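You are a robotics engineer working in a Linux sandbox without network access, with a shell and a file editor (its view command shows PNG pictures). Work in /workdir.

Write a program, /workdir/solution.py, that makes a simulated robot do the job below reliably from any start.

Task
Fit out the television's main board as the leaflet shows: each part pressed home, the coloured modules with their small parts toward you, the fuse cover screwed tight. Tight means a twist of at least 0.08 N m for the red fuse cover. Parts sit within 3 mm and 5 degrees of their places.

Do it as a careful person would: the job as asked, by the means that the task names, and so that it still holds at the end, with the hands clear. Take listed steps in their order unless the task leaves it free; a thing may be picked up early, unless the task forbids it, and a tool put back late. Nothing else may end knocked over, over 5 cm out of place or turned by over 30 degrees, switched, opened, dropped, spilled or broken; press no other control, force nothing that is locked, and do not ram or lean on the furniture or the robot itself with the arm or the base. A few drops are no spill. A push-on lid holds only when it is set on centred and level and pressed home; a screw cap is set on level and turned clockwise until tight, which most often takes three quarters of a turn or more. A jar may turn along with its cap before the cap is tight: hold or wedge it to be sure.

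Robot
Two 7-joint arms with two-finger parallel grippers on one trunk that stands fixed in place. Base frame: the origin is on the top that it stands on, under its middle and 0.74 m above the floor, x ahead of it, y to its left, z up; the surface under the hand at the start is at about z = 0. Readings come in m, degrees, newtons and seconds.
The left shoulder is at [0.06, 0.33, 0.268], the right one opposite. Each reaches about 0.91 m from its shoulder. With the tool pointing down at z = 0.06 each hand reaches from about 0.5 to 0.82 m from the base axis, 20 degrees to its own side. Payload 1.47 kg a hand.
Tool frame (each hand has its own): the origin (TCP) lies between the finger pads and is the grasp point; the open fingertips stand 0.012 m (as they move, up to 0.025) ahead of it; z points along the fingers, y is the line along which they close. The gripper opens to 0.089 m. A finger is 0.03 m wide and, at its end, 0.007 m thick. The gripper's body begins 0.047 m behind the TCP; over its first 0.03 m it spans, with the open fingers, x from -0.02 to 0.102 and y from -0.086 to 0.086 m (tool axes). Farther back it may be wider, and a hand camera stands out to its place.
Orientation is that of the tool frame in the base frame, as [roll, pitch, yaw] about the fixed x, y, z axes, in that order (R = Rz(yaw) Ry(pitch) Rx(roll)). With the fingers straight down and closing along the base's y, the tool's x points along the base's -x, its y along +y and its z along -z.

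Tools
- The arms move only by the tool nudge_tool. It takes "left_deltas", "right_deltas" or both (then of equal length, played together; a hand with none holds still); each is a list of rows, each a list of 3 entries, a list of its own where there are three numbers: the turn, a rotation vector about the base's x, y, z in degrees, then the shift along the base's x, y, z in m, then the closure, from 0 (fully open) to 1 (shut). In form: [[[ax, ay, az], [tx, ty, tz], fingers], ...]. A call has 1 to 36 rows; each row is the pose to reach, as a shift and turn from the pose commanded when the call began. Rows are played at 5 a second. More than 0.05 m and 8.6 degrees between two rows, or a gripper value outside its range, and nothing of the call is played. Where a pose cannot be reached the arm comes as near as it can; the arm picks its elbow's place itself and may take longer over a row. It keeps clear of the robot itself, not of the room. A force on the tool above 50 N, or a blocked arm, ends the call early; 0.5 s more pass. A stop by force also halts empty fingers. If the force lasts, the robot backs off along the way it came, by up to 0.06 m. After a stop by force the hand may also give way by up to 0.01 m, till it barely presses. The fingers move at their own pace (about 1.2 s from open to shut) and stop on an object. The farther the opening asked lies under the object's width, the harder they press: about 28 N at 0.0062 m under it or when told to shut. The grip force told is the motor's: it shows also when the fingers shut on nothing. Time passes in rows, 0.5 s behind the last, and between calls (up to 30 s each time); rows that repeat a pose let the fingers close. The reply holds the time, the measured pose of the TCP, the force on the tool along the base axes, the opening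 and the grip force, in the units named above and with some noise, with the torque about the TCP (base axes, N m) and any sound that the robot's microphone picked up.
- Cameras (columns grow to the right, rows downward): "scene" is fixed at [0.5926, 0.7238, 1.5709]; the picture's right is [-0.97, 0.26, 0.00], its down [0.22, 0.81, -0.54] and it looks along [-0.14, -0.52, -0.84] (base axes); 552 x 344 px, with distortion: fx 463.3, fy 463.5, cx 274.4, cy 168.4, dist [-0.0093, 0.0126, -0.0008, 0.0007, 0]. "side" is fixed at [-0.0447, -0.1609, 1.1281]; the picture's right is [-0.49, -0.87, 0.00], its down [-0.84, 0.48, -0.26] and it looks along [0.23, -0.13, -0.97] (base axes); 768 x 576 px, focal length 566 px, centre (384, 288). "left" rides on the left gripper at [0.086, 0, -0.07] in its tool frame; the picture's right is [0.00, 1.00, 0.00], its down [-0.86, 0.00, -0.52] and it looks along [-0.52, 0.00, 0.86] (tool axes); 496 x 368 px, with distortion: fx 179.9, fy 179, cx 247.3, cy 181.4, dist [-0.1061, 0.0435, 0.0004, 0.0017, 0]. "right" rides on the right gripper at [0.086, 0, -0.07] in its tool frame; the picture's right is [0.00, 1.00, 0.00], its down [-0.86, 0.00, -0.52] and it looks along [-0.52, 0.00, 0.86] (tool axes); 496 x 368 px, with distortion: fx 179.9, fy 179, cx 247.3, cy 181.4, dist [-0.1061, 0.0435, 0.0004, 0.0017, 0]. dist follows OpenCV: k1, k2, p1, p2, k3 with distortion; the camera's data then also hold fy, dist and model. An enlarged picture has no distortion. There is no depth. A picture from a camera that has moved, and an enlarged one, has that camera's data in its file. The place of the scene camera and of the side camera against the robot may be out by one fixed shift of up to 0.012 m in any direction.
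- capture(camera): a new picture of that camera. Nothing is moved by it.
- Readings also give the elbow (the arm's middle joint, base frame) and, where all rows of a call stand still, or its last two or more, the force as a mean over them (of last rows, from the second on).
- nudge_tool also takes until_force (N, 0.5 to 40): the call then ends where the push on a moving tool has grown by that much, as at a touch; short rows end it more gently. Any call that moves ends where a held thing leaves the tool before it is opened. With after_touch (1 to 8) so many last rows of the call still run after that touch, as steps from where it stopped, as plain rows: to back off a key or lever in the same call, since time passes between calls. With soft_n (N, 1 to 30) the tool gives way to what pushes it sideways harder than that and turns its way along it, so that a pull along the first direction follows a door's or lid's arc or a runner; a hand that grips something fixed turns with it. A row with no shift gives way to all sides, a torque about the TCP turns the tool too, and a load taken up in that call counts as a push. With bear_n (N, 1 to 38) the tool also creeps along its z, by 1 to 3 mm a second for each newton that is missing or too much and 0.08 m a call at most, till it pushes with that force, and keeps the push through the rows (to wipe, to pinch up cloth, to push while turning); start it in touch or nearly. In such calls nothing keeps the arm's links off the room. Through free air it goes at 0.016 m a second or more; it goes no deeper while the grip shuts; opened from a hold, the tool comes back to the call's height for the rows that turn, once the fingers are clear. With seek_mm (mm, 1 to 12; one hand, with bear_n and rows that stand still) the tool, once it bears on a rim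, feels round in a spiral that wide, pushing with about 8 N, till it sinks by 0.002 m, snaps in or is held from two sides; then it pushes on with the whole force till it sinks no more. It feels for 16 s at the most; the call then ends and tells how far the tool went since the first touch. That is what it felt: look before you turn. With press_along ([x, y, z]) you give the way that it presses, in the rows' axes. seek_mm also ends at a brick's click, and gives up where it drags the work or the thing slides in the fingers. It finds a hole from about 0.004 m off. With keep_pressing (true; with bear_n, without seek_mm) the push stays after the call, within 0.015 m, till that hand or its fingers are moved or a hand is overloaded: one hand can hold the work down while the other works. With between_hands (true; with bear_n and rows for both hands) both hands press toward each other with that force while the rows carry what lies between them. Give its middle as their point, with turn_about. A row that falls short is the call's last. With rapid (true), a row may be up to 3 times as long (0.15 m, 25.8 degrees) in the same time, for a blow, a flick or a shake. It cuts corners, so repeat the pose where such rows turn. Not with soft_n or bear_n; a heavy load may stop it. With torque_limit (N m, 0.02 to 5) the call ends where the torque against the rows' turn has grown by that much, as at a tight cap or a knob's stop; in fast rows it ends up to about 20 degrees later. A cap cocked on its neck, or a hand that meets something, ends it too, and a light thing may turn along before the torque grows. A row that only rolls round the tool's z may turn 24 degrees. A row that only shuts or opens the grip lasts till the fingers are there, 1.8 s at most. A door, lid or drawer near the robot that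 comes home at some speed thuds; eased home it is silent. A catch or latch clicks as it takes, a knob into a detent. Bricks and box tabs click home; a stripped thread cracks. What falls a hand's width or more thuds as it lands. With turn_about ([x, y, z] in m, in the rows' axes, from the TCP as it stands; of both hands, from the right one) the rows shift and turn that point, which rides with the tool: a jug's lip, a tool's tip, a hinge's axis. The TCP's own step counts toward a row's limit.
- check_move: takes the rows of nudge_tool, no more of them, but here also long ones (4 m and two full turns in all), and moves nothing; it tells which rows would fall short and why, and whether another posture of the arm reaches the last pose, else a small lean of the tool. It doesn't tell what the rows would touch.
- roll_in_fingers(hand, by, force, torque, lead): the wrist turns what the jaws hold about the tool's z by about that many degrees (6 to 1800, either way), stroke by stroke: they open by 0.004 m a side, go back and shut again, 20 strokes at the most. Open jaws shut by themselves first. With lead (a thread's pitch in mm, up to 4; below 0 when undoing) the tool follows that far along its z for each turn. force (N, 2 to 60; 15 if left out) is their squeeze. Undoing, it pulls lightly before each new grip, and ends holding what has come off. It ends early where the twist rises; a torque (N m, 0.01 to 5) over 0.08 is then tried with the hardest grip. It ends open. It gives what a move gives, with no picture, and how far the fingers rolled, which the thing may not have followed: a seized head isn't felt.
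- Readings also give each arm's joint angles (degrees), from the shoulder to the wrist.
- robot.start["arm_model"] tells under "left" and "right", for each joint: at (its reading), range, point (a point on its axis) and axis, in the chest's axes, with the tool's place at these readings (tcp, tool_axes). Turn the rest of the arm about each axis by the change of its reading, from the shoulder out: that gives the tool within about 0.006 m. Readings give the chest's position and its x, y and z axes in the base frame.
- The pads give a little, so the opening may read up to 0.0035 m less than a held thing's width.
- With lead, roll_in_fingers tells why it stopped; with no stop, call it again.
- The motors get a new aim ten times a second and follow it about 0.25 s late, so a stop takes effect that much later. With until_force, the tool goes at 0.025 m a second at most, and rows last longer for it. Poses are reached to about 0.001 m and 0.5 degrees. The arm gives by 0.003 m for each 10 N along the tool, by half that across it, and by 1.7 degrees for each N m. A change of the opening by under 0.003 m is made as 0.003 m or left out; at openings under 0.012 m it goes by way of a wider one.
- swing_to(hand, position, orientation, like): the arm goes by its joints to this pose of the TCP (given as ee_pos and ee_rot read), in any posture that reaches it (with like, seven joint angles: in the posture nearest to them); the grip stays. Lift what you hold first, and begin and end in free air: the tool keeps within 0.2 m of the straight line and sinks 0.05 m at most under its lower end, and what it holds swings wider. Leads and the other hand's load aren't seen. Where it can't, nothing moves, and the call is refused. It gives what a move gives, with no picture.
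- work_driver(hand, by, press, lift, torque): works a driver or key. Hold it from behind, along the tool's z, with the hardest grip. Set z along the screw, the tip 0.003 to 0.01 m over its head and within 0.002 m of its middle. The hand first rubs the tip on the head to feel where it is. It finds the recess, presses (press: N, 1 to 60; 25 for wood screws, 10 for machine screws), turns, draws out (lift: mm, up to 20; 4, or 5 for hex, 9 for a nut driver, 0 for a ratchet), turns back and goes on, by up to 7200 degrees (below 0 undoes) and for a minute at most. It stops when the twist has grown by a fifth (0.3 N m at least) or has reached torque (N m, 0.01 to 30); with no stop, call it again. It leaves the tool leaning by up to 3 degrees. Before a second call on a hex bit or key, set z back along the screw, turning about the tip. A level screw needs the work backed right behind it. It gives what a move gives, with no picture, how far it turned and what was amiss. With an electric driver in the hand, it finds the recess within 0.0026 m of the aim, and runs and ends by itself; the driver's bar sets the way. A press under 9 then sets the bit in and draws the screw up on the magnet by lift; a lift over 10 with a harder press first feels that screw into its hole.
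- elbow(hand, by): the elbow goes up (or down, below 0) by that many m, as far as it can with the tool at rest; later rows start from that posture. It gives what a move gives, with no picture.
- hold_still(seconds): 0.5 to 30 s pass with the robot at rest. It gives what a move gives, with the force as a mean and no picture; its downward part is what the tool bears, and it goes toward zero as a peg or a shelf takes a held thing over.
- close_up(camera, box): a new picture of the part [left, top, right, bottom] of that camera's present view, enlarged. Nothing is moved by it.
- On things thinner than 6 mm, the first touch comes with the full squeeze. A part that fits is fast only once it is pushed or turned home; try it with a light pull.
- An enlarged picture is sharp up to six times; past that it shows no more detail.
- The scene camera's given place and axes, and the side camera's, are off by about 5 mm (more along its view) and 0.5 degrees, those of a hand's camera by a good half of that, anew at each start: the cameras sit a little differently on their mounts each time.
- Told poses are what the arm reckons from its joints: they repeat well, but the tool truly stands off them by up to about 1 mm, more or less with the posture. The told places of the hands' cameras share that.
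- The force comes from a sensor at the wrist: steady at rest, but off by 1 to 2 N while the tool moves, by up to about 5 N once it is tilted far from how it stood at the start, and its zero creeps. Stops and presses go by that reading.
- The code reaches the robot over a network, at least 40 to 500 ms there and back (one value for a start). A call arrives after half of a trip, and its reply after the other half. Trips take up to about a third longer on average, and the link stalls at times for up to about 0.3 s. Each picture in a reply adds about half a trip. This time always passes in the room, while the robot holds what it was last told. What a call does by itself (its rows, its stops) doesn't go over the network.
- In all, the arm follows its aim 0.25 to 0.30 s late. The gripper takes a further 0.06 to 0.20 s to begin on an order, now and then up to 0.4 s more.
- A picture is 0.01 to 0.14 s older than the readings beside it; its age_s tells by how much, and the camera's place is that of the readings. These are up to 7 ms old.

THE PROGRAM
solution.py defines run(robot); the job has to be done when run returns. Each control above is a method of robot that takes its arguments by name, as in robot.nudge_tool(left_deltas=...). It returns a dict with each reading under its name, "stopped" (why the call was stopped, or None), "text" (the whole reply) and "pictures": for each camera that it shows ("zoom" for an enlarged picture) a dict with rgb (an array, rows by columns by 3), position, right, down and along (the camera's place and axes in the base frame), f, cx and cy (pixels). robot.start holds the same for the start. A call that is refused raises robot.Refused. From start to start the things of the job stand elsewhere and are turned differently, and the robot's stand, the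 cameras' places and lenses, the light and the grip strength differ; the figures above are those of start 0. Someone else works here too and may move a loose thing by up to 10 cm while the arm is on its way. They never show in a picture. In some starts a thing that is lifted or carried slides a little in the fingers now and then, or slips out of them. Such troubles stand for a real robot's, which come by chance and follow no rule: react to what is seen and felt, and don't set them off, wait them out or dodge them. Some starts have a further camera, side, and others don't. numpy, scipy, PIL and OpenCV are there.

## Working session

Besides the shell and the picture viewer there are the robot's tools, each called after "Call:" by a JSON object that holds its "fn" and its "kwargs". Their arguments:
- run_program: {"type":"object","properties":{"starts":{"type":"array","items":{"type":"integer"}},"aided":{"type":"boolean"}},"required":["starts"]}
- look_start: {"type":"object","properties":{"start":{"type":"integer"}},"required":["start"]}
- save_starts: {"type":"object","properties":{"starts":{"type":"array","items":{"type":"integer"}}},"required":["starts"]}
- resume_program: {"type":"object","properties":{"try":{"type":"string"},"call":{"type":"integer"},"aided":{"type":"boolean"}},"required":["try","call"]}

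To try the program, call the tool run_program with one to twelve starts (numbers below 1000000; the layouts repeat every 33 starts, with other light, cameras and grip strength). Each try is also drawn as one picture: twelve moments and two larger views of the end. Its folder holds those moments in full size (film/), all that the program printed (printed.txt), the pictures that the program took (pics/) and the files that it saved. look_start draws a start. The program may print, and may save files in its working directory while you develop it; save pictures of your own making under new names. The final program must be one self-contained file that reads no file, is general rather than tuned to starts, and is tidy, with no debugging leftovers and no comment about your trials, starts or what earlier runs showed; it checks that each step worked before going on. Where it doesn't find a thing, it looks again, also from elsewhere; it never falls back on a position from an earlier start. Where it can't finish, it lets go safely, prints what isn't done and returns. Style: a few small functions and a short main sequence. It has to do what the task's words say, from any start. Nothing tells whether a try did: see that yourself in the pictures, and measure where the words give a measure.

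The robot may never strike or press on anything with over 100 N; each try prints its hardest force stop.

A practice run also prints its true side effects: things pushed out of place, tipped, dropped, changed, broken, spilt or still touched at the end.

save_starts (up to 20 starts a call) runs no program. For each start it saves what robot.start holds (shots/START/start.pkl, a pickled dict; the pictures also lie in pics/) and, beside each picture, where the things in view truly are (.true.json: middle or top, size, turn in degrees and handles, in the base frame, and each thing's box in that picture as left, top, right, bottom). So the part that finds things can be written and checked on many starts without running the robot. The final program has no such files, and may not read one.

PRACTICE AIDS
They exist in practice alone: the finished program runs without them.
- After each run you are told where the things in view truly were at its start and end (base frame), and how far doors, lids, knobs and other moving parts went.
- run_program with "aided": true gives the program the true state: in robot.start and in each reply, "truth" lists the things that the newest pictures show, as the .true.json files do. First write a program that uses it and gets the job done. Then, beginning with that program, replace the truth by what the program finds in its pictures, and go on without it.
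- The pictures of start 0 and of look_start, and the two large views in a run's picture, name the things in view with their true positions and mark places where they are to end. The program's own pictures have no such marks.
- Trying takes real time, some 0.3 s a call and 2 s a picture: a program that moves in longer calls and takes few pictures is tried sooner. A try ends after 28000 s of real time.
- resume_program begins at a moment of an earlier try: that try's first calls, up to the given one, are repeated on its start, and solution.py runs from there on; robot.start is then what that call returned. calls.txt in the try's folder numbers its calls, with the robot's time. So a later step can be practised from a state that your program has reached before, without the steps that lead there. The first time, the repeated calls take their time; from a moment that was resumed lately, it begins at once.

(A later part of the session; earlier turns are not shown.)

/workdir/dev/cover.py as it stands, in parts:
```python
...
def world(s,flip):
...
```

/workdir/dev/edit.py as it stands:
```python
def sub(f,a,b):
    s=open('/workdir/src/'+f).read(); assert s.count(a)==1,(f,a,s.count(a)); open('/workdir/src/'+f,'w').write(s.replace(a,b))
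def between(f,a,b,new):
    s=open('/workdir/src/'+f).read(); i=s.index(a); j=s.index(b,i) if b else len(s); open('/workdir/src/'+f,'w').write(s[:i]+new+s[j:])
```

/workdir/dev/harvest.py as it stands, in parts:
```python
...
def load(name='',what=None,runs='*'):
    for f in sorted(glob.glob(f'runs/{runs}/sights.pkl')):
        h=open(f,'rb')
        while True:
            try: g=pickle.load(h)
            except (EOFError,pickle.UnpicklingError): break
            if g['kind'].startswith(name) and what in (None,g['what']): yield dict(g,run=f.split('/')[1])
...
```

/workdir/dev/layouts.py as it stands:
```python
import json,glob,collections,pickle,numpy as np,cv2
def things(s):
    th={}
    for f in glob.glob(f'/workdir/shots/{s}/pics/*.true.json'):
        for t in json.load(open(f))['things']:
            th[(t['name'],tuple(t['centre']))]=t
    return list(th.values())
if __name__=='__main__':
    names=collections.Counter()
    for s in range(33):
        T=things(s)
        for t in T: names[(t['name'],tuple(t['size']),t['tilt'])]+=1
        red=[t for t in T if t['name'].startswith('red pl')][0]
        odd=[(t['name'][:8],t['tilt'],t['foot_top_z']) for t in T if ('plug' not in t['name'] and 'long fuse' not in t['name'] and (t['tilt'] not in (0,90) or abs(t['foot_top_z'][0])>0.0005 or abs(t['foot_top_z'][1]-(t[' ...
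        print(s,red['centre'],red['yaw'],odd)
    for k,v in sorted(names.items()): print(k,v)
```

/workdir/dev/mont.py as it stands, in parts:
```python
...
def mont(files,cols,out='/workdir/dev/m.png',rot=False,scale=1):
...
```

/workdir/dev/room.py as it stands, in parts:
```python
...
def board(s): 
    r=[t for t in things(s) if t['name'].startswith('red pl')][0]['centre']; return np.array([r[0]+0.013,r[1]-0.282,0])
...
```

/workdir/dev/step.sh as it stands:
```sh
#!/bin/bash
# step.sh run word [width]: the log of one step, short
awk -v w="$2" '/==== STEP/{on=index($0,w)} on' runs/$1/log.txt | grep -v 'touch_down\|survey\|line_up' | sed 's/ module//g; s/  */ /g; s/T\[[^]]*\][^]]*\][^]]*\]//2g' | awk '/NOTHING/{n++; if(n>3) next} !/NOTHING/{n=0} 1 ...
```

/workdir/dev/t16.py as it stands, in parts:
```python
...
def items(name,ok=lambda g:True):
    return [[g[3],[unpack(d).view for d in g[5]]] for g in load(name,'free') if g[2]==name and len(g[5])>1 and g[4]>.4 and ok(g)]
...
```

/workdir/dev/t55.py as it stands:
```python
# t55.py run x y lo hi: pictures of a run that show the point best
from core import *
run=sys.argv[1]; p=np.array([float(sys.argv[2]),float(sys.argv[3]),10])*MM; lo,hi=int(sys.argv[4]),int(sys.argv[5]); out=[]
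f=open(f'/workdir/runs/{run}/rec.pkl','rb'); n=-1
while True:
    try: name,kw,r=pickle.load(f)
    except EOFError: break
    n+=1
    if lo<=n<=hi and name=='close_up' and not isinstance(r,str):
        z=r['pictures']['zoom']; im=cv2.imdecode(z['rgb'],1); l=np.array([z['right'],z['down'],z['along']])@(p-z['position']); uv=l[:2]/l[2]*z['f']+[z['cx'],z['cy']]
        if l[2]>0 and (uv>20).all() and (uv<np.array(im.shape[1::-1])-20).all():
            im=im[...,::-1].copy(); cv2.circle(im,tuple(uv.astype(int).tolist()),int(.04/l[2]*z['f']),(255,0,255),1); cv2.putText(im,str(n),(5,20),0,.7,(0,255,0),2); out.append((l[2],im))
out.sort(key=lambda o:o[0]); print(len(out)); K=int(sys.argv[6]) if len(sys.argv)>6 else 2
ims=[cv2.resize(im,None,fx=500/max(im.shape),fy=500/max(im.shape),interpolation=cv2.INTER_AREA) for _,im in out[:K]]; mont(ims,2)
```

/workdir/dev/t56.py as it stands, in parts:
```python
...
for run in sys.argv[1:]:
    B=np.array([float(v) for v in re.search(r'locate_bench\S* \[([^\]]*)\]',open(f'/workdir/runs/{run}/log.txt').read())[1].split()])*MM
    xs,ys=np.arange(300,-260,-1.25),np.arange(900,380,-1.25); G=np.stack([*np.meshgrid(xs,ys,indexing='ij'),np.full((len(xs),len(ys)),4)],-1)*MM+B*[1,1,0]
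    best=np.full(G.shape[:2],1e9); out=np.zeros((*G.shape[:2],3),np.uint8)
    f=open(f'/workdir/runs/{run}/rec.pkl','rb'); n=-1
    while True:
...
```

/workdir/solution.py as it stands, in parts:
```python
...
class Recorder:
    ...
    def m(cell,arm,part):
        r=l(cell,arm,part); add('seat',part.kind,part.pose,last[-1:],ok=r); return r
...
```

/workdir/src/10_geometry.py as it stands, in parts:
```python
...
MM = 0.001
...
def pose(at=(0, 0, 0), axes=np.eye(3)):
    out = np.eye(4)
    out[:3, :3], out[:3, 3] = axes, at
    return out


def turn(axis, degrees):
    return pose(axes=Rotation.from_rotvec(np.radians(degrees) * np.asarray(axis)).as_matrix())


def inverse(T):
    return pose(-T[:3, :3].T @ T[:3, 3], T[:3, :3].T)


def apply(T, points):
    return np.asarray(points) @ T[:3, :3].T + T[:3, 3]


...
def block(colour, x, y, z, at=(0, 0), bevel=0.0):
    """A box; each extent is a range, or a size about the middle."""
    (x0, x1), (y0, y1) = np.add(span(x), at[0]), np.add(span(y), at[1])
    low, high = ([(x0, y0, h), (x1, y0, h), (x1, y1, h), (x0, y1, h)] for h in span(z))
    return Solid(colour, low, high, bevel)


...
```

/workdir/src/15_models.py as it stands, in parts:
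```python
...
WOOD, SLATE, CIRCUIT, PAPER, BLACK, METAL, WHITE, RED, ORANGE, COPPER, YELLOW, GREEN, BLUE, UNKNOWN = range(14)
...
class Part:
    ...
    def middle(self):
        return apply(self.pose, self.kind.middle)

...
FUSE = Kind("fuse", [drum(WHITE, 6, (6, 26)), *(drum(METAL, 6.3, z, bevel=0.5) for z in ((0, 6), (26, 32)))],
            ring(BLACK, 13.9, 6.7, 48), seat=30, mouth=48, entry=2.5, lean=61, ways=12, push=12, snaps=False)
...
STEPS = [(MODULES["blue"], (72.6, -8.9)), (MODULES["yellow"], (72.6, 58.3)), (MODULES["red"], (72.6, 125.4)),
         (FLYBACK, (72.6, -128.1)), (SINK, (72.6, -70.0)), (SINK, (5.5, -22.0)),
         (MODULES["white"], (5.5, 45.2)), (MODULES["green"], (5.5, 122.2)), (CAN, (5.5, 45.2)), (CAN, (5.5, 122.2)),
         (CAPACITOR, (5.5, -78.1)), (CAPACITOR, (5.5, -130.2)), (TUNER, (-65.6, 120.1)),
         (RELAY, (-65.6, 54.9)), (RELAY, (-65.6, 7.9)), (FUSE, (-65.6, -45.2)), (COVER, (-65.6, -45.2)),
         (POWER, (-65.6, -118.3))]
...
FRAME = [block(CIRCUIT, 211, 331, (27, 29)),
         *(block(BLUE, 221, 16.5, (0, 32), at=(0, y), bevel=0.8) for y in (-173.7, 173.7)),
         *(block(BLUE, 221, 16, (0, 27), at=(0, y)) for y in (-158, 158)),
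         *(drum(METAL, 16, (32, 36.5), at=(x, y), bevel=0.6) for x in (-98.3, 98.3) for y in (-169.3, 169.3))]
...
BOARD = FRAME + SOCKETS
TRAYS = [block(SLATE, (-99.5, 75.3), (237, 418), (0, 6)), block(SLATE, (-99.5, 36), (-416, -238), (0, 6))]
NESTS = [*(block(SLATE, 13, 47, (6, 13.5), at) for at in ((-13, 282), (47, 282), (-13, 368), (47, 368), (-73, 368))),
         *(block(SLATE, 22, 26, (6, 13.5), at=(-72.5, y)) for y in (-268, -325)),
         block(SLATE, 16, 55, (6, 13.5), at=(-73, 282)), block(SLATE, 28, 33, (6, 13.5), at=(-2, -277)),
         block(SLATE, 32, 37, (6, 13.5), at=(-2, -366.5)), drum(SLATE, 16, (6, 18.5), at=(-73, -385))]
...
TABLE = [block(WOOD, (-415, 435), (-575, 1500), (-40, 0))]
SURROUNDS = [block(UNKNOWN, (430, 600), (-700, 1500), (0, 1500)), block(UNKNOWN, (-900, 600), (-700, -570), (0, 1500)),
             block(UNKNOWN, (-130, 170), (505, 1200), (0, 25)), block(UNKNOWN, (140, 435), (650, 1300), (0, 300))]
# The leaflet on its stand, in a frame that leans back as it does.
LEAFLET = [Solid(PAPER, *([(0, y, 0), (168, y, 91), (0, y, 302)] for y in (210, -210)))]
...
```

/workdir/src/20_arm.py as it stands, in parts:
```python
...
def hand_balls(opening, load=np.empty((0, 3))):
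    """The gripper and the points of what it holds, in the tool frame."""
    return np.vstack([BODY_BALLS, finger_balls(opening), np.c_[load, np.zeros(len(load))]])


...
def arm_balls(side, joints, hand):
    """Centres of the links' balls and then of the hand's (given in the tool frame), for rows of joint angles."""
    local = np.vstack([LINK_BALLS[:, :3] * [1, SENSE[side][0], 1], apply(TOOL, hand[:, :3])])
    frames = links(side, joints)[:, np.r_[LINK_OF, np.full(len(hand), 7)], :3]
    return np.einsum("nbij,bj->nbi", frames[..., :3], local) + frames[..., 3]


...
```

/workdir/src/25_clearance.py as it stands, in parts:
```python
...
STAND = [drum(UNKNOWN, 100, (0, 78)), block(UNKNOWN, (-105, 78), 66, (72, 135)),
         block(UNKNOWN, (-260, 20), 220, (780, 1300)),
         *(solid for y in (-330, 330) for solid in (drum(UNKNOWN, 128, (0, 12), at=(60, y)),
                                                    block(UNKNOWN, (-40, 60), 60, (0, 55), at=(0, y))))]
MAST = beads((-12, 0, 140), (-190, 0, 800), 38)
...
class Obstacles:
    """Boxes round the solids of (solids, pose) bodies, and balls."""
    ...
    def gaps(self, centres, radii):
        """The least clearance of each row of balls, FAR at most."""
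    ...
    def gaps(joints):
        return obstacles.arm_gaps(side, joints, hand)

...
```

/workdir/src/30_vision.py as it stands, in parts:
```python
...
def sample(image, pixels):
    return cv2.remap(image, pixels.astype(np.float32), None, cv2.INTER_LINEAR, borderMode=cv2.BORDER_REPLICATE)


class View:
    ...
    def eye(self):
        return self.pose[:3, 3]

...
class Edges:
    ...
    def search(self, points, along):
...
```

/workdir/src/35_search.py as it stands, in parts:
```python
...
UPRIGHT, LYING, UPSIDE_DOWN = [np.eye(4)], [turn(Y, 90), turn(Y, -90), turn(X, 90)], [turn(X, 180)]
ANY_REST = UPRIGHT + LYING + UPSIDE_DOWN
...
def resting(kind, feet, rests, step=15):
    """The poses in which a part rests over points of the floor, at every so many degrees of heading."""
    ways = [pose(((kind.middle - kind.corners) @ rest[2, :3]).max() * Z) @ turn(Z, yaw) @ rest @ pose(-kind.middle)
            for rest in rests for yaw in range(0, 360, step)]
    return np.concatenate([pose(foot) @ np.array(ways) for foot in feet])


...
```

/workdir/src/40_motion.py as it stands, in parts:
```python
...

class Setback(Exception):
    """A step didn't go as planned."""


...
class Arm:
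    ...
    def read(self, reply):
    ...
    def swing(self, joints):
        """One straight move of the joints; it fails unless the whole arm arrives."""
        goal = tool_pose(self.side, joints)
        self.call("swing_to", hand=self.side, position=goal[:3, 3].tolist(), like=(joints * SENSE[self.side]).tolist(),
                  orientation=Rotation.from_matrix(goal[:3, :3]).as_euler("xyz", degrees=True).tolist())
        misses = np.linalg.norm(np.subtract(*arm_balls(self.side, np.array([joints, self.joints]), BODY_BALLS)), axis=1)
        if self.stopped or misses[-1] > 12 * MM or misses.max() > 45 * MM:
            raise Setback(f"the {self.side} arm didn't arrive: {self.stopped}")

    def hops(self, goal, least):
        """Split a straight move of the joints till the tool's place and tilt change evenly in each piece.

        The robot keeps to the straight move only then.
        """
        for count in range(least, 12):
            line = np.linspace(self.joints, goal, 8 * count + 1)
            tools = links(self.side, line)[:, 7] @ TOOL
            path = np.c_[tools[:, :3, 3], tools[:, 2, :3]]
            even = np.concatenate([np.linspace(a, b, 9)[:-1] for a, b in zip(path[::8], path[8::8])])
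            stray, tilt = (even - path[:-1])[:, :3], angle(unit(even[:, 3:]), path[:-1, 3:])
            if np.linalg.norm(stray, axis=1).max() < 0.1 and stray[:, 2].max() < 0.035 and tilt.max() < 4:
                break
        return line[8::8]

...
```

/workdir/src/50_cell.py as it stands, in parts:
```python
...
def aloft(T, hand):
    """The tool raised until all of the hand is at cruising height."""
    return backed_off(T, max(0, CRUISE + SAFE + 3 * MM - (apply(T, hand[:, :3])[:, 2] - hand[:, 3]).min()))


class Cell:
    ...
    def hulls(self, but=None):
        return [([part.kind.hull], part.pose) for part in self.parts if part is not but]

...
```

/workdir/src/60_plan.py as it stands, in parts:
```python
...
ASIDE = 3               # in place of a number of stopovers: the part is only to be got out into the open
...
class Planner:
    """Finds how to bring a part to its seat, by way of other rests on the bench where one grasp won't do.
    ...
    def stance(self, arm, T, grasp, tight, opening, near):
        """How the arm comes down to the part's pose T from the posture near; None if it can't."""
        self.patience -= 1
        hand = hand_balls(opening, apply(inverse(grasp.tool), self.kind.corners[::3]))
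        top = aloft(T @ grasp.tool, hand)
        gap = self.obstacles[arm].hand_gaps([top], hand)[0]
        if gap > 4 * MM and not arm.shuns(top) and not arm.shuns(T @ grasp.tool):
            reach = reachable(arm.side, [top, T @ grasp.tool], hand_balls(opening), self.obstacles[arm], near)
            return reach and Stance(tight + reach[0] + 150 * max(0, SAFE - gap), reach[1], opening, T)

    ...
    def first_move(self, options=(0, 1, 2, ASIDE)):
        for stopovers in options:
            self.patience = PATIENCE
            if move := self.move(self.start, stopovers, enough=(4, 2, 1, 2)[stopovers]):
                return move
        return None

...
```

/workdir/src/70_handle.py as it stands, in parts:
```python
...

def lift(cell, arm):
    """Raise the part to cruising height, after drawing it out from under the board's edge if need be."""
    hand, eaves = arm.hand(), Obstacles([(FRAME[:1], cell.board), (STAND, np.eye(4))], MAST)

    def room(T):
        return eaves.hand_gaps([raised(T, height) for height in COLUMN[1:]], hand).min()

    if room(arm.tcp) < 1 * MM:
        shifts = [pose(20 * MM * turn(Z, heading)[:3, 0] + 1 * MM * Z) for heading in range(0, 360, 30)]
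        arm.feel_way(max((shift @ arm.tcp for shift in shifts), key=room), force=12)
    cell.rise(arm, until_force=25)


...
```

```bash
cd /workdir && grep -E 'locate_bench|calibrate' runs/028_start444/log.txt | cut -c1-150; python3 dev/t55.py 028_start444 515 -495 470 740 4; dev/step.sh 028_start438 yellow 200 | head -60
```

```text
   7    11 locate_bench [359.9  61.4  -0. ] leaflet [222.1  -0.6   0. ]
  19    29 calibrate(2s) left mount [-0.1  0.4 -8.1 -0.3 -0.1 -0.1] board [359.6  58.9  -0.6  -0.   -0.    0. ]
  33    48 calibrate(2s) right mount [ 1.8 -0.5  0.5  0.1 -0.1  0.2] board [359.6  59.3  -0.5  -0.   -0.   -0. ]
49
 314 476 ==== STEP 1 yellow
 324 490 inspect(2s) yellow mo [186 429 31] -> [186.2 428.9 30.7] z[ -1 0 100] y[ 0 100 0] (yel:0.65)
 324 490 first_move right stopovers 0 cost 3.3 lean 15/15 w 12.0 open 26/26 tool [-0. -3. 55.4] to [332.5 119.3 28.6]
 337 517 take sup 0.73 refined [ 1.2 0.2 1.8 0.4 0.4 -0.1] opening 12.2
 343 531 check_hold sup 0.46 0.53 change [ 1. 0.6 0.4 -0.6 0.9 0.4] z[ -1 -1 100] 
 354 545 press nosnap 9.8:4 9.8:8 9.8:10 9.8:13 9.7:16 9.9:1 xy [-0.1 0. ] left [-0.2 0.3 0.9]
 364 557 press nosnap 10.2:4 10.0:7 10.0:10 9.8:13 9.8:16 9.9:1 xy [-0.1 -0.9] left [-0.3 -0.8 1. ]
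 374 570 press nosnap 9.9:4 9.8:7 9.8:10 9.7:13 9.7:16 9.2:-0 xy [-0.5 -0.8] left [-0.3 -1.2 -0.5]
 384 582 press nosnap 10.1:3 10.1:6 10.2:11 10.1:14 10.0:14 10.2:1 xy [-0.5 -0.3] left [-0.4 -0.6 1.1]
 405 608 press nosnap 11.3:3 10.8:5 10.3:8 8.6:8 8.6:12 8.6:15 8.5:18 8.4:19 8.5:22 8.3:25 8.2:27 8.2:31 6.2:31 6.1:34 6.0:36 5.8:39 5.6:-3 xy [-0.4 -0.3] left [ 1.5 5. -2.6]
 408 616 check_hold sup 0.39 0.53 change [ 0.9 0.2 0.5 -0.5 1.5 0. ] z[ 0 -3 100] 
 428 641 press nosnap 9.7:4 9.6:7 9.6:10 9.5:13 9.4:16 9.4:19 9.3:20 9.3:23 9.2:25 9.1:29 9.0:31 8.4:34 7.3:35 7.2:38 7.4:1 xy [-0.4 -2.7] left [-0.2 -0.5 0.8]
 432 649 check_hold sup 0.38 0.53 change [ 1. 0.3 0.6 -0.1 1. -0.1] z[ 0 -1 100] 
 443 663 press nosnap 7.7:4 7.7:7 7.6:10 7.6:13 7.5:15 7.5:1 xy [-0.1 -1.5] left [ 0. -0.1 0.7]
 453 675 press nosnap 7.9:4 7.8:7 7.8:10 7.7:13 7.7:16 7.8:1 xy [ 0. -0.4] left [-0.2 0.1 0.8]
 463 688 press nosnap 7.5:4 7.5:8 7.4:10 7.3:12 7.0:15 7.3:1 xy [-0.3 -0.9] left [ 0. -0.3 0.6]
 473 700 press nosnap 8.0:4 8.0:8 7.9:11 7.8:13 7.8:17 7.9:1 xy [ 0. -0.3] left [0.2 0.4 0.6]
 486 716 press nosnap 7.4:4 7.3:7 7.3:10 7.0:13 6.9:16 6.9:17 6.8:20 7.0:24 7.3:1 xy [-0.4 -0.7] left [-0.4 -0.1 1.1]
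 496 729 press nosnap 7.2:4 7.2:8 7.1:11 7.2:13 7.1:16 7.4:0 xy [-0.2 -1.5] left [0.8 0. 0.4]
 506 741 press nosnap 7.8:4 7.8:8 7.7:10 7.6:13 7.1:15 7.4:3 xy [-0.3 -0.7] left [-0.6 0.1 2.7]
 516 754 press nosnap 7.8:4 7.7:6 7.7:11 7.6:13 7.4:17 7.6:1 xy [ 0.2 -0.8] left [ 0.2 -0.5 0.6]
 526 766 press nosnap 7.9:2 7.9:6 7.9:10 7.6:12 7.6:15 7.7:1 xy [ 0.2 -0.8] left [-1.8 0.7 0.8]
 537 780 press nosnap 8.2:-0 7.5:3 7.4:6 7.4:10 7.4:13 7.2:15 7.7:-2 xy [ 0.3 -1.6] left [ 2.2 -0.6 -1.6]
 548 793 press nosnap 10.8:2 7.8:0 7.7:4 7.7:8 7.6:10 7.6:14 7.7:0 xy [-0.7 -0.2] left [0.5 0.7 0.5]
 558 806 press nosnap 8.0:4 8.0:7 8.0:10 7.9:13 7.8:16 7.8:-0 xy [ 0.1 -1.4] left [ 1.4 0. -0.1]
 569 819 press nosnap 10.1:2 8.4:3 8.4:6 8.4:10 8.4:13 8.3:15 8.3:1 xy [-0.5 -0.7] left [ 0.5 -0.2 0.8]
 579 832 press nosnap 7.2:4 7.2:9 7.1:11 7.1:13 7.1:17 7.2:1 xy [ 0. -0.2] left [ 2.2 -0.7 1. ]
 591 846 press nosnap 8.8:0 7.7:-0 7.4:4 7.3:7 7.2:10 7.2:12 7.2:16 7.2:0 xy [ 0.1 -0.6] left [-1.1 0. 0.3]
 601 859 press nosnap 8.5:4 8.5:7 8.5:10 8.4:13 8.4:17 8.3:0 xy [-0.2 -1.7] left [0.8 0.3 0.1]
 610 870 press nosnap 7.1:4 7.0:6 7.0:10 7.0:14 7.1:1 xy [-0.1 -0.1] left [-0.2 0.1 1.1]
 621 884 press nosnap 8.2:1 8.2:4 8.2:8 8.2:10 8.1:13 7.9:16 8.0:0 xy [-0.2 -0.1] left [2.1 1.5 0.4]
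 632 897 press nosnap 10.3:2 8.5:3 8.5:6 8.5:9 8.5:12 8.4:15 8.3:1 xy [ 0.4 -0.6] left [-1.7 0.1 0.6]
 651 921 press nosnap 6.9:2 6.9:6 6.9:10 6.9:13 6.9:16 6.8:19 6.8:21 6.8:26 6.7:27 6.6:30 6.6:33 6.8:36 6.7:37 6.7:41 6.9:3 xy [-0.7 -0.2] left [2.3 0.5 2.6]
 654 928 check_hold sup 0.44 0.56 change [ 0.4 0.2 0.4 -0.3 0.6 -0. ] z[ 0 -1 100] 
 674 954 press nosnap 7.4:4 7.4:8 7.4:11 7.3:13 7.2:16 7.1:16 7.1:20 7.0:23 6.8:25 6.6:29 6.5:32 6.5:34 6.4:37 6.2:40 6.6:3 xy [ 0. -1.2] left [-0.1 -0.7 2.9]
 678 958 looks_seated True sup 0.43 misfit [1.5 2.8 0.5] 
 678 958 insert(6s) RESULT yellow False
 688 972 inspect(2s) yellow mo [332 119 53] -> [331.9 117.6 57.2] z[ 0 -18 98] y[-1 98 18] (yel:0.57)
 688 972 first_move left stopovers 0 cost 0.9 lean 10/0 w 12.0 open 26/26 tool [-0. -0. 59.] to [332.5 119.3 28.6]
 697 989 take sup 0.70 refined [-0.1 0.3 0. -0.7 -0.3 -0.4] opening 12.2
 702 997 check_hold sup 0.54 0.59 change [-0.5 0.2 -0.5 0.7 -0.5 -0.4] z[ -2 -2 100] 
 718 1018 press SNAP 7.9:3 6.9:6 6.5:7 6.2:12 5.9:14 5.5:18 5.4:22 5.4:24 5.0:28 0.7:21 0.6:-0 xy [0.2 0.4] left [ 1. 0.5 -0.3]
 722 1022 looks_seated True sup 0.71 misfit [0.5 0.5 0.7] 
 722 1022 insert(2s) RESULT yellow True
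```

View /workdir/dev/m.png

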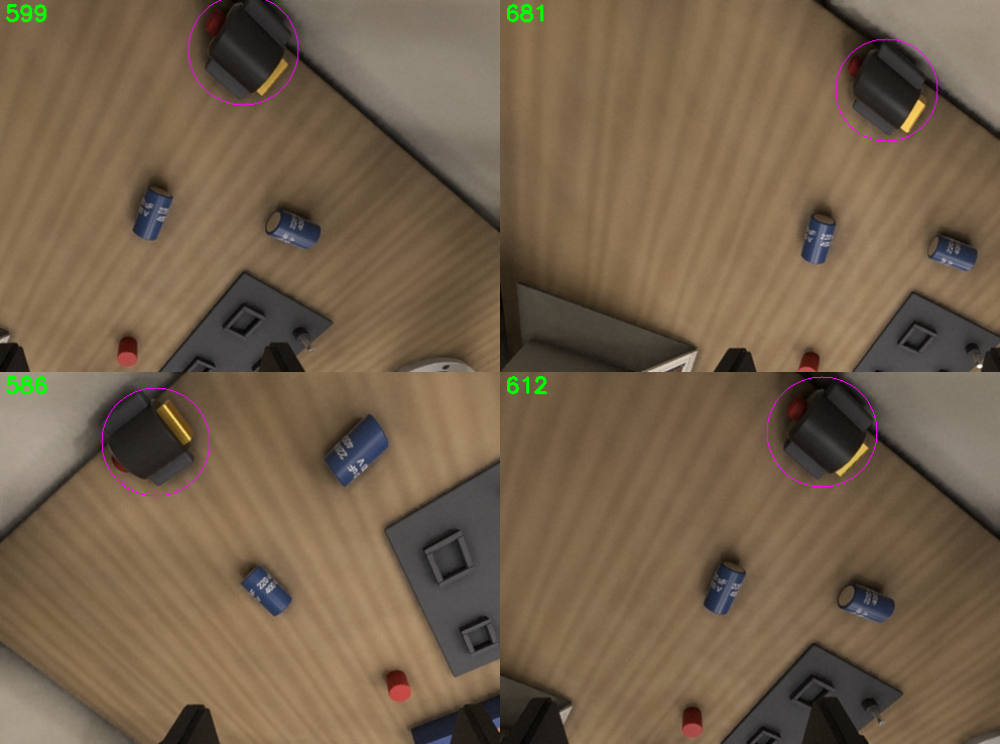

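```bash
cd /workdir && export OMP_NUM_THREADS=1 OPENBLAS_NUM_THREADS=1 && cat > dev/t61.py <<'E'
# where dropped parts end up
import re,glob,sys,pickle,numpy as np
rows=[]
for f in sorted(sum((glob.glob(f'runs/{a}/log.txt') for a in sys.argv[1:]),[])):
    L=open(f).read().split('\n'); board=None; want={}
    for i,l in enumerate(L):
        if 'locate_bench' in l: board=np.array(re.search(r'\[(.*?)\]',l)[1].split(),float)
        if m:=re.search(r'SETBACK the (.*) slipped',l):
            call=int(l.split()[0]); name=m[1]
            nxt=next((x for x in L[i+1:i+60] if re.search(r'inspect\S* (%s.* ->  \[|.* -> IS %s)'%(name[:9],name),x)),None)
            if nxt: want[call]=(name,np.array(re.search(r'->[^\[]*\[(.*?)\]',nxt)[1].split(),float))
            else: want[call]=(name,None)
    if not want: continue
    h=open(f.replace('log.txt','rec.pkl'),'rb'); n=-1; prev=None
    while n<max(want):
        try: name,kw,r=pickle.load(h)
        except EOFError: break
        n+=1
        if n in want:
            side=kw.get('hand') or ('left' if 'left_deltas' in kw else 'right'); p=np.array(r[side+'_ee_pos'])*1e3; q=np.array(prev[side+'_ee_pos'])*1e3; k,at=want[n]
            rows.append((name[:5],k[:9],f[5:8]+f[14:17],p[2],np.linalg.norm((p-q)[:2]),np.linalg.norm((at-p)[:2]) if at is not None else -1,(at-board)[:2] if at is not None else 0))
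        if not isinstance(r,str) and 'left_ee_pos' in r: prev=r
for r in sorted(rows,key=lambda r:(r[0],r[5])): print('%s %-9s %s z %3.0f moved %3.0f lands %3.0f %s'%(*r[:6],np.round(r[6]).astype(int)))
E
ls runs | cut -c1-3 | uniq | tr '\n' ' '; python3 dev/t61.py '021*' '022*' '023*' '027*' '028*'
```

```text
002 004 005 006 007 008 009 010 011 013 014 015 016 017 018 019 020 021 022 023 024 025 026 027 028 Traceback (most recent call last):
  File "/workdir/dev/t61.py", line 14, in <module>
    h=open(f.replace('log.txt','rec.pkl'),'rb'); n=-1; prev=None
FileNotFoundError: [Errno 2] No such file or directory: 'runs/023_start330/rec.pkl'
```

```bash
cd /workdir && export OMP_NUM_THREADS=1 OPENBLAS_NUM_THREADS=1 && df -h /workdir | tail -1; ls runs/*/rec.pkl | cut -c6-8 | uniq -c | tr '\n' ' '; sed -i "s/    if not want: continue/    if not want or not glob.glob(f.replace('log.txt','rec.pkl')): continue/" dev/t61.py; python3 dev/t61.py '021*' '022*' '024*' '025*' '027*' '028*'
```

```text
/dev/vda        252G   14G   68G  17% /
      4 014       6 015       6 016       6 017       1 018       1 019       8 025       8 026       8 027       8 028 nudge blue modu 025365 z 138 moved   1 lands  -1 0
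nudge white mod 025365 z 164 moved   1 lands  -1 0
nudge white mod 025370 z 165 moved   0 lands  -1 0
nudge yellow mo 025374 z 139 moved   0 lands  -1 0
nudge white mod 025374 z 234 moved   0 lands  -1 0
nudge white mod 025386 z 165 moved   0 lands  -1 0
nudge fuse      025386 z 172 moved   0 lands  -1 0
nudge fuse      025377 z 158 moved   0 lands   0 [ -73 -388]
nudge yellow mo 025366 z 165 moved   0 lands   2 [-80 366]
nudge blue modu 025365 z 138 moved   1 lands   2 [164 253]
nudge white mod 025377 z 166 moved   0 lands   2 [-14 366]
nudge yellow mo 025370 z 165 moved   0 lands   2 [73 59]
nudge fuse      025391 z 174 moved   0 lands   3 [ -12 -182]
nudge green mod 025377 z 165 moved   0 lands   4 [  7 115]
nudge green mod 025366 z 165 moved   0 lands   6 [  0 115]
nudge heat sink 028442 z  43 moved   0 lands   7 [-189  -76]
nudge yellow mo 025381 z 165 moved   0 lands   9 [74 44]
nudge tuner     027431 z  43 moved   1 lands  15 [-183  114]
nudge capacitor 027433 z  72 moved   1 lands  19 [ 104 -253]
nudge green mod 025374 z 166 moved   0 lands  21 [ 23 281]
nudge red modul 025366 z 166 moved   0 lands  22 [-43 279]
nudge yellow mo 025374 z 166 moved   0 lands  23 [-52 359]
nudge red modul 025377 z 165 moved   0 lands  23 [-38 278]
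nudge blue modu 025365 z 165 moved   0 lands  24 [ 21 369]
nudge heat sink 028442 z  51 moved   1 lands  26 [-192  160]
nudge blue modu 025377 z 164 moved   0 lands  33 [42 -1]
nudge yellow mo 025377 z 175 moved   0 lands  33 [ 45 215]
nudge blue modu 025374 z 165 moved   0 lands  36 [ 36 -13]
nudge yellow mo 025391 z 165 moved   0 lands  38 [-108  363]
nudge blue modu 025370 z 180 moved   1 lands  39 [ 65 110]
nudge yellow mo 025386 z 138 moved   0 lands  40 [-178  467]
nudge red modul 025370 z 174 moved   0 lands  42 [  6 205]
nudge red modul 025386 z 166 moved   0 lands  42 [-40 319]
nudge fuse      025370 z 157 moved   0 lands  47 [ -43 -349]
nudge white mod 025366 z 174 moved   0 lands  52 [-11 216]
nudge red modul 025391 z 165 moved   0 lands  55 [-48 318]
nudge relay     028438 z  47 moved   2 lands  56 [ 102 -507]
nudge relay     027431 z  38 moved   1 lands  56 [ 357 -287]
nudge blue modu 025381 z 165 moved   0 lands  58 [ 29 -51]
nudge fuse      025365 z 158 moved   0 lands  63 [ -92 -447]
nudge red modul 025365 z 167 moved   0 lands  80 [112 236]
nudge green mod 025386 z 165 moved   0 lands  83 [ 61 204]
nudge yellow mo 025386 z 135 moved   1 lands  84 [-136  426]
nudge green mod 025365 z 167 moved   0 lands  90 [-20 252]
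nudge fuse      025374 z 304 moved   0 lands  93 [-190 -210]
nudge red modul 025374 z 168 moved   0 lands  97 [-61 256]
nudge blue modu 025391 z 166 moved   0 lands  98 [ 60 461]
nudge green mod 025370 z 165 moved   0 lands  99 [ 12 219]
nudge capacitor 028439 z 124 moved   0 lands 101 [ 187 -527]
nudge blue modu 025386 z 169 moved   0 lands 119 [151 312]
nudge red modul 025381 z 175 moved   0 lands 120 [-55 210]
nudge green mod 025381 z 167 moved   0 lands 121 [ 72 269]
nudge blue modu 025366 z 165 moved   0 lands 131 [-13 486]
nudge green mod 025391 z 206 moved   0 lands 194 [ 60 -28]
nudge white mod 025391 z 165 moved   0 lands 223 [-187  150]
nudge yellow mo 025365 z 158 moved   1 lands 390 [-22 126]
nudge white mod 025381 z 165 moved   0 lands 417 [ 368 -169]
nudge fuse      025381 z 351 moved   0 lands 454 [ 387 -217]
nudge fuse      025366 z 190 moved   0 lands 557 [328 332]
swing relay     027431 z 163 moved  33 lands  -1 0
swing tuner     027430 z 138 moved  16 lands   3 [170 313]
swing heat sink 028439 z 144 moved  19 lands   8 [  93 -484]
swing relay     027433 z 151 moved 342 lands  36 [-50 -28]
swing relay     027430 z 147 moved 133 lands  58 [-140  203]
swing capacitor 027430 z 141 moved  71 lands 113 [124 -51]
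swing heat sink 027431 z 166 moved  11 lands 123 [ 202 -234]
swing flyback t 028444 z 168 moved  14 lands 132 [ 156 -556]
swing relay     028445 z 174 moved  43 lands 138 [-322   29]
swing relay     028439 z 164 moved   0 lands 171 [-179  -74]
swing yellow mo 025365 z 174 moved 131 lands 178 [196 326]
swing red modul 025386 z 164 moved  22 lands 217 [-262  478]
```

```bash
cd /workdir && export OMP_NUM_THREADS=1 OPENBLAS_NUM_THREADS=1 && cat > dev/t62.py <<'E'
# swing durations
import pickle,sys,numpy as np
from scipy.spatial.transform import Rotation as R
h=open(f'runs/{sys.argv[1]}/rec.pkl','rb'); prev=None; rows=[]; last=''
while True:
    try: name,kw,r=pickle.load(h)
    except EOFError: break
    if isinstance(r,str): continue
    if name=='swing_to' and last=='swing_to':
        s=kw['hand']; rows.append((np.abs(np.subtract(r[s+'_joint angles'],prev[s+'_joint angles'])).max(),np.linalg.norm(np.subtract(r[s+'_ee_pos'],prev[s+'_ee_pos']))*1e3,r['t']-prev['t']))
    last=name
    if 'left_ee_pos' in r: prev=r
rows=np.array(sorted(rows)); print(len(rows))
for c in np.array_split(rows,16): print(c.mean(0).round(2), (c[:,1]/(c[:,2]-1)).max().round())
E
python3 dev/t62.py 028_start441; grep -A3 -m3 swing_to runs/028_start441/calls.txt | cut -c1-200 | head -8
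```

```text
322
[ 20.99 154.07   1.51] inf
[ 27.24 172.55   1.62] 854.0
[ 30.42 145.3    1.61] 1158.0
[ 32.92 181.49   1.52] 1118.0
[ 35.44 194.32   1.67] 529.0
[ 37.59 114.48   1.55] 545.0
[ 40.81 132.25   1.71] 461.0
[ 43.51 196.48   1.89] 664.0
[ 45.61 105.92   1.7 ] 370.0
[48.44 47.19  1.73] 185.0
[ 50.58 105.22   1.78] 367.0
[51.77 66.53  1.83] 336.0
[54.5  76.11  1.94] 290.0
[56.86 75.51  1.95] 307.0
[ 62.06 116.16   2.02] 423.0
[ 70.47 203.36   2.26] 387.0
1 1.8 s swing_to
2 3.7 s swing_to
3 5.8 s swing_to
4 7.8 s swing_to
5 7.9 s close_up
6 8.9 s swing_to/workdir/dev/t62.py:14: RuntimeWarning: divide by zero encountered in divide
  for c in np.array_split(rows,16): print(c.mean(0).round(2), (c[:,1]/(c[:,2]-1)).max().round())
```

```bash
cd /workdir && export OMP_NUM_THREADS=1 OPENBLAS_NUM_THREADS=1 && cat > dev/t63.py <<'E'
# rectified strips across the bench's edges (1 px = 0.25 mm), ticks every 5 mm
from core import *
import re
out=[]
for run in sys.argv[1:]:
    L=open(f'runs/{run}/log.txt').read(); b=np.array(re.findall(r'calibrate.*board \[(.*?)\]',L)[-1].split(),float); board=pose(b[:3]*MM)@turn(Z,b[5])
    f=open(f'runs/{run}/rec.pkl','rb'); best={}
    for n in range(400):
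        name,kw,r=pickle.load(f)
        if name!='close_up': continue
        z=r['pictures']['zoom']
        for key,c,a in (('right',[150,-575,0],Y),('back',[435,-330,0],-X),('back2',[435,400,0],-X)):
            g=apply(board,(np.array(c)+np.arange(-25,25,.25)[None,:,None]*a+np.arange(-15,15,.25)[:,None,None]*np.cross(a,Z))*MM)
            l=(g-z['position'])@np.array([z['right'],z['down'],z['along']]).T; uv=l[...,:2]/l[...,2:]*z['f']+[z['cx'],z['cy']]; im=cv2.imdecode(z['rgb'],1)
            if (l[...,2]>0).all() and (uv>2).all() and (uv<np.array(im.shape[1::-1])-2).all():
                d=np.linalg.norm(g[60,100]-z['position'])
                if d<best.get(key,(9,))[0]: best[key]=(d,sample(im,uv)[...,::-1].copy(),(z['position']-g[60,100])@a/z['position'][2])
    for key,(d,im,sl) in best.items():
        for k in range(0,200,20): im[:12 if k!=100 else 30,k]=(0,255,0)
        cv2.putText(im,'%s %.1f'%(key,sl),(5,110),0,.5,(0,255,255),1); out.append(im)
mont(out,5)
E
python3 dev/t63.py 028_start444 028_start441 028_start439 028_start443
```

```text
(no output)
```

View /workdir/dev/m.png

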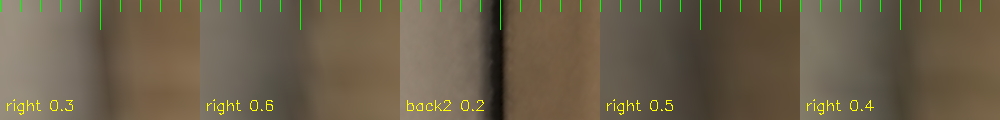

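```bash
cd /workdir/dev && export OMP_NUM_THREADS=1 OPENBLAS_NUM_THREADS=1 && cat > /tmp/e.py <<'E'
from edit import *
sub('15_models.py','block(UNKNOWN, (430, 600), (-700, 1500), (0, 1500)), block(UNKNOWN, (-900, 600), (-700, -570), (0, 1500))','block(UNKNOWN, (437, 600), (-700, 1500), (0, 1500)), block(UNKNOWN, (-900, 600), (-700, -577), (0, 1500))')
sub('60_plan.py','''        hand = hand_balls(opening, apply(inverse(grasp.tool), self.kind.corners[::3]))
        top = aloft(T @ grasp.tool, hand)
''','''        hand = hand_balls(opening)
        top = aloft(T @ grasp.tool, hand_balls(opening, apply(inverse(grasp.tool), self.kind.corners[::3])))
''')
sub('60_plan.py','[top, T @ grasp.tool], hand_balls(opening), self','[top, T @ grasp.tool], hand, self')
between('70_handle.py','def lift','    def room','''def lift(cell, arm):
    """Raise the part to cruising height, after drawing it away from a wall or from under the board's edge if need be."""
    hand = arm.hand()
    eaves = Obstacles([(FRAME[:1] + WALLS, cell.board), (STAND, np.eye(4)), (LEAFLET, cell.leaflet)], MAST)

''')
sub('70_handle.py','if room(arm.tcp) < 1 * MM:','if room(arm.tcp) < 3 * MM:')
between('15_models.py','SURROUNDS = [','# The leaflet on its stand','''WALLS = [block(UNKNOWN, (437, 600), (-700, 1500), (0, 1500)), block(UNKNOWN, (-900, 600), (-700, -577), (0, 1500))]
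SURROUNDS = WALLS + [block(UNKNOWN, (-130, 170), (505, 1200), (0, 25)), block(UNKNOWN, (140, 435), (650, 1300), (0, 300))]
''')
sub('40_motion.py','''        The robot keeps to the straight move only then.
        """
        for count in range(least, 12):
''','''        The robot keeps to the straight move only then. A part is carried in short pieces, which are gentler.
        """
        if self.part:
            load = apply(inverse(self.grasp.tool), self.part.kind.middle[None])
            track = arm_balls(self.side, np.linspace(self.joints, goal, 20), load)[:, -1]
            least += int(np.linalg.norm(np.diff(track, axis=0), axis=1).sum() / GENTLE_HOP)
        for count in range(least, least + 11):
''')
sub('40_motion.py','''class Setback(Exception):''','''GENTLE_HOP = 70 * MM


class Setback(Exception):''')
E
PYTHONPATH=. python3 /tmp/e.py; cd ..; python3 dev/build.py dev/hooks.py dev/keep.py; cat dev/cover.py | head -24; cat dev/core.py | head -20
```

```text
from core import *
from layouts import things
from label1 import NAMES
F=pickle.load(open('dev/found13.pkl','rb'))
class Fake:
    start={f'{s}_{k}':v for s in SHOULDER for k,v in dict(ee_pos=[0,0,1],ee_rot=[0,0,0],contact_force=[0,0,0],opening=.089).items()}
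    start.update({f'{s}_joint angles':PARKED*SENSE[s] for s in SHOULDER})
def world(s,flip):
    T=things(s); red=[t for t in T if t['name'].startswith('red pl')][0]['centre']; B=pose([red[0]+.013,red[1]-.282,0])
    cell=Cell(Fake); cell.board=B
    for t in T:
        k=NAMES[t['name'][:6]]; R=turn(Z,t['yaw']-90+(180 if 'plug' in t['name'] else 180*flip))@turn(Y,t['tilt'] if t['tilt']<40 else 90)
        c=np.array(t['centre']); 
        if t['tilt']>40: c[2]=max(c[2],k.half[0])
        cell.parts.append(Part(k,pose(c)@R@pose(-k.middle)))
    if s in F:
        cell.leaflet=F[s][0]@LEAFLET_LEAN; cell.parts+=[Part(COVER,pose(apply(P,COVER.middle)*[1,1,0])) for n,P in F[s][1] if n=='fuse cover']
    else:
        for u in np.arange(.15,.24,.01):
            cell.leaflet=B@pose([u,0,0])@LEAFLET_LEAN
            if not any(abs(p.middle[1]-B[1,3])<.2 and p.middle[0]-B[0,3]>u-.035 for p in cell.parts): break
    return cell
def test(a):
    s,flip=a; cell=world(s,flip); line=''; t0=time.time(); worst=0
import glob,json,pickle,sys,time
sys.path.insert(0,'/workdir/dev')
for _f in sorted(glob.glob('/workdir/src/[0-8]*.py')): exec(compile(open(_f).read(),_f,'exec'))
from mont import mont
np.set_printoptions(precision=2,suppress=True,linewidth=200)
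def pic(f):
    d=json.load(open(f[:-4]+'.json')); d['rgb']=cv2.imread(f)[...,::-1].copy(); return d
def draw(view,bodies,K=2,others=(),crop=None):
    sight=Sight(view,list(others))
    im=cv2.resize(view.rgb[...,::-1].astype(np.uint8),None,fx=K,fy=K,interpolation=cv2.INTER_CUBIC); allp=[]
    for solids,T in bodies:
        e=Edges(sight,solids,T,1); p,w=e.points,e.weight
        uv=(view.project(apply(T,p))+0.5)*K-0.5; allp+=list(uv)
        for q,ww in zip(uv,w): cv2.circle(im,tuple(int(round(c*16)) for c in q),14,(0,255,0) if ww>.7 else (255,0,255),-1,cv2.LINE_AA,4)
    if crop and allp:
        lo=np.maximum(np.min(allp,0)-crop,0).astype(int); hi=(np.max(allp,0)+crop).astype(int); im=im[lo[1]:hi[1],lo[0]:hi[0]]
    return im
def fit_dims(make,dims,items,sig=3.0,reaches=(2,1,1,0.6),fixed=(),leeway=None,verbose=True):
    """items: list of [T,views]; make(dims)->solids. Joint fit of dims and each item's pose."""
    keys=[k for k in dims if k not in fixed]; dims=dict(dims); d0=dict(dims); n=len(keys)
```

```bash
cd /workdir && export OMP_NUM_THREADS=1 OPENBLAS_NUM_THREADS=1 && cat > dev/against.py <<'E'
"""Parts that have rolled against something: can they be got at? against.py layouts"""
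from cover import *
TRUE_WALLS=[block(UNKNOWN,(439,600),(-700,1500),(0,1500)),block(UNKNOWN,(-900,600),(-700,-579),(0,1500))]
def cases(s):
    cell=world(s,0); rng=np.random.default_rng(s+1000)
    for kind,at in STEPS:
        seat=cell.board@pose(np.r_[at,kind.seat]*MM); part=next((p for p in cell.parts if p.kind is kind and not p.home),None)
        if part is None: part=Part(kind,seat,True); cell.parts.append(part); continue
        groups=dict(wall=[(TRUE_WALLS,cell.board)],rods=[(SURROUNDS[2:],cell.board)],tray=[(TRAYS+NESTS,cell.board)],board=[(BOARD,cell.board)],leaflet=[(LEAFLET,cell.leaflet)],stand=[(STAND,np.eye(4))],part=cell.hulls(but=part))
        obs={k:Obstacles(v,[]) for k,v in groups.items()}; pts=np.vstack([kind.corners,kind.skin.points[::3]]); origin=part.middle
        for _ in range(300):
            f=rng.random(); p=(origin*f+seat[:3,3]*(1-f)+rng.normal(size=3)*.06)*[1,1,0]
            Ts=resting(kind,[p],LYING[:2] if rng.random()<.8 or kind.thin else ANY_REST,5); T=Ts[rng.integers(len(Ts))]
            d=turn(Z,rng.uniform(0,360))[:3,0]
            if kind.round and abs(T[2,2])<.5: d=np.cross(T[:3,2],Z)*rng.choice([-1,1])
            track=apply(T,pts)[None]+np.arange(0,abs(rng.normal())*.2+.001,.001)[:,None,None]*d+1e-4*Z
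            G={k:o.gaps(track,np.zeros(len(pts))) for k,o in obs.items()}; hit=np.flatnonzero(np.min(list(G.values()),0)<0)
            if len(hit) and hit[0]>0:
                what=min(G,key=lambda k:G[k][hit[0]])
                if what in ('part','tray','board','rods') and rng.random()<.85: continue
                part.pose=pose(d*.001*(hit[0]-1))@T; yield cell,part,seat,what; break
        part.pose,part.home=seat,True
def test(s):
    out=[]
    for cell,part,seat,what in cases(s):
        t=time.time(); m=Planner(cell,part,seat,0).first_move([ASIDE]) or Planner(cell,part,seat,0).first_move([2,1,0])
        out.append((what,bool(m)))
        if not m: print(s,part.kind.name[:9],what,(apply(inverse(cell.board),part.middle)*1e3).round().astype(int),'base',(part.middle[:2]*1e3).round().astype(int),'z',part.pose[:3,2].round(1),'%.0fs'%(time.time()-t),flush=True)
    return out
if __name__=='__main__':
    from multiprocessing import Pool
    R=sum(Pool(2).map(test,map(int,sys.argv[1:]),1),[]); print({w:'%d/%d'%(R.count((w,True)),sum(r[0]==w for r in R)) for w in {r[0] for r in R}})
E
time timeout 570 python3 dev/against.py $(seq 0 15)
```

```text
0 yellow mo board [ 32 123   6] base [ 342 -167] z [ 0.2 -1.   0. ] 4s
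1 heat sink part [-105 -108    9] base [ 255 -248] z [-0.2 -1.   0. ] 2s
1 white mod board [ 12 118   6] base [372 -22] z [0.4 0.9 0. ] 4s
0 green mod board [-39 120   6] base [ 271 -170] z [0.3 1.  0. ] 4s
0 tuner board [-48 119   9] base [ 262 -171] z [ 1.  -0.3  0. ] 4s
1 fuse wall [ 107 -565    3] base [ 467 -705] z [0.7 0.7 0. ] 23s
2 blue modu board [  1 127   6] base [361 187] z [-1.  0.  0.] 3s
3 yellow mo board [ 14 119   6] base [ 374 -221] z [0.3 0.9 0. ] 3s
3 red modul board [ 50 119   6] base [ 410 -221] z [-0.6 -0.8  0. ] 3s
3 shield ca wall [401 174  13] base [ 761 -166] z [ 0.9 -0.5  0. ] 1s
2 capacitor board [  25 -126   12] base [385 -66] z [0.5 0.9 0. ] 38s
3 relay board [-60 137   9] base [ 300 -203] z [-1.   0.1  0. ] 3s
3 relay board [ -94 -131    9] base [ 266 -471] z [-0.2  1.   0. ] 2s
2 tuner board [-25 120   9] base [335 180] z [ 0.3 -0.9  0. ] 4s
2 relay stand [-291  -72    9] base [ 69 -12] z [0.9 0.4 0. ] 2s
2 relay wall [ 428 -493   11] base [ 788 -433] z [ 0.1 -1.   0. ] 2s
4 yellow mo board [-68 118   6] base [242 178] z [0.4 0.9 0. ] 3s
4 white mod board [-38 126   6] base [272 186] z [1. 0. 0.] 3s
4 shield ca wall [407 257  13] base [717 317] z [1.  0.2 0. ] 1s
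4 relay stand [-245  -37    9] base [65 23] z [0.4 0.9 0. ] 2s
6 yellow mo part [-91 -15   6] base [269  45] z [0.9 0.4 0. ] 3s
6 red modul board [ 32 118   6] base [392 178] z [-0.4  0.9  0. ] 3s
6 green mod board [-93 119   6] base [267 179] z [-0.5 -0.9  0. ] 3s
6 shield ca part [106  68  13] base [466 128] z [ 0.5 -0.9  0. ] 2s
5 relay wall [-205 -565    9] base [ 155 -655] z [0.9 0.4 0. ] 1s
5 fuse wall [ -40 -571    3] base [ 320 -661] z [-1.   0.3  0. ] 19s
7 heat sink board [  62 -131    9] base [ 422 -271] z [-1.  -0.2  0. ] 2s
7 white mod board [ -3 126   6] base [357 -14] z [-1.  -0.1  0. ] 5s
7 green mod board [ -7 125   6] base [353 -15] z [ 1.  -0.2  0. ] 4s
7 shield ca board [ 90 111  13] base [450 -29] z [-0.6 -0.8  0. ] 3s
6 fuse stand [-231 -351    3] base [ 129 -291] z [-0.1  1.   0. ] 24s
8 blue modu board [  61 -120    6] base [ 421 -260] z [0.4 0.9 0. ] 3s
8 flyback t wall [-232 -552   16] base [ 128 -692] z [1.  0.2 0. ] 1s
7 capacitor board [-71 137  12] base [289  -3] z [-1.  0.  0.] 42s
7 relay board [ -83 -130    9] base [ 277 -270] z [-0.3 -1.   0. ] 3s
8 capacitor board [ -46 -127   12] base [ 314 -267] z [ 0.8 -0.6  0. ] 32s
7 fuse wall [-256 -573    3] base [ 104 -713] z [ 1.  -0.2  0. ] 15s
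9 blue modu board [  9 127   6] base [269 187] z [-1.  0.  0.] 3s
9 yellow mo board [103 117   6] base [363 177] z [0.5 0.9 0. ] 3s
9 heat sink board [-31 127   9] base [229 187] z [0.8 0.6 0. ] 3s
8 capacitor board [  29 -126   12] base [ 389 -266] z [ 0.6 -0.8  0. ] 24s
10 yellow mo board [ 69 124   6] base [429 -16] z [-0.1 -1.   0. ] 3s
9 relay part [108 -45  11] base [368  15] z [-0.8 -0.6  0. ] 3s
9 relay stand [-189  -20    9] base [71 40] z [-0.8  0.6  0. ] 2s
11 shield ca board [  66 -118   13] base [426 -58] z [1.  0.2 0. ] 3s
12 blue modu part [ 82 -26   6] base [ 392 -216] z [-0.6  0.8  0. ] 3s
11 capacitor stand [-297  -96   12] base [ 63 -36] z [0. 1. 0.] 28s
real	9m30.028s
user	0m1.804s
sys	0m0.132s
```

```bash
cd /workdir && export OMP_NUM_THREADS=1 OPENBLAS_NUM_THREADS=1 && python3 - <<'E'
s=open('dev/against.py').read()
s=s.replace("if what in ('part','tray','board','rods') and rng.random()<.85: continue","if what not in os.environ['W'].split(',') or (np.abs(apply(inverse(cell.board),p+d*.001*hit[0])[:2])<[.1,.17]).all() or kind is FUSE: continue").replace('from cover import *','from cover import *\nimport os')
s=s.replace(" or Planner(cell,part,seat,0).first_move([2,1,0])","")
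open('dev/against.py','w').write(s)
E
time W=wall,leaflet timeout 570 python3 dev/against.py $(seq 0 11)
```

```text
1 white mod leaflet [183 -40   6] base [ 543 -180] z [ 1.  -0.1  0. ] 2s
3 red modul leaflet [118 120   6] base [ 478 -220] z [-1.  -0.2  0. ] 2s
5 shield ca leaflet [111 111  13] base [471  21] z [0.8 0.6 0. ] 2s
5 relay wall [-177 -558    9] base [ 183 -648] z [ 0.4 -0.9  0. ] 1s
6 relay wall [ 427 -350    9] base [ 787 -290] z [-0. -1.  0.] 1s
9 capacitor leaflet [ 375 -179   12] base [ 635 -119] z [-0.8  0.6  0. ] 18s
11 power tra wall [-249 -554   18] base [ 111 -494] z [-0.1 -1.   0. ] 1s
{'leaflet': '157/161', 'wall': '22/25'}
real	8m6.919s
user	13m57.876s
sys	1m22.943s
```

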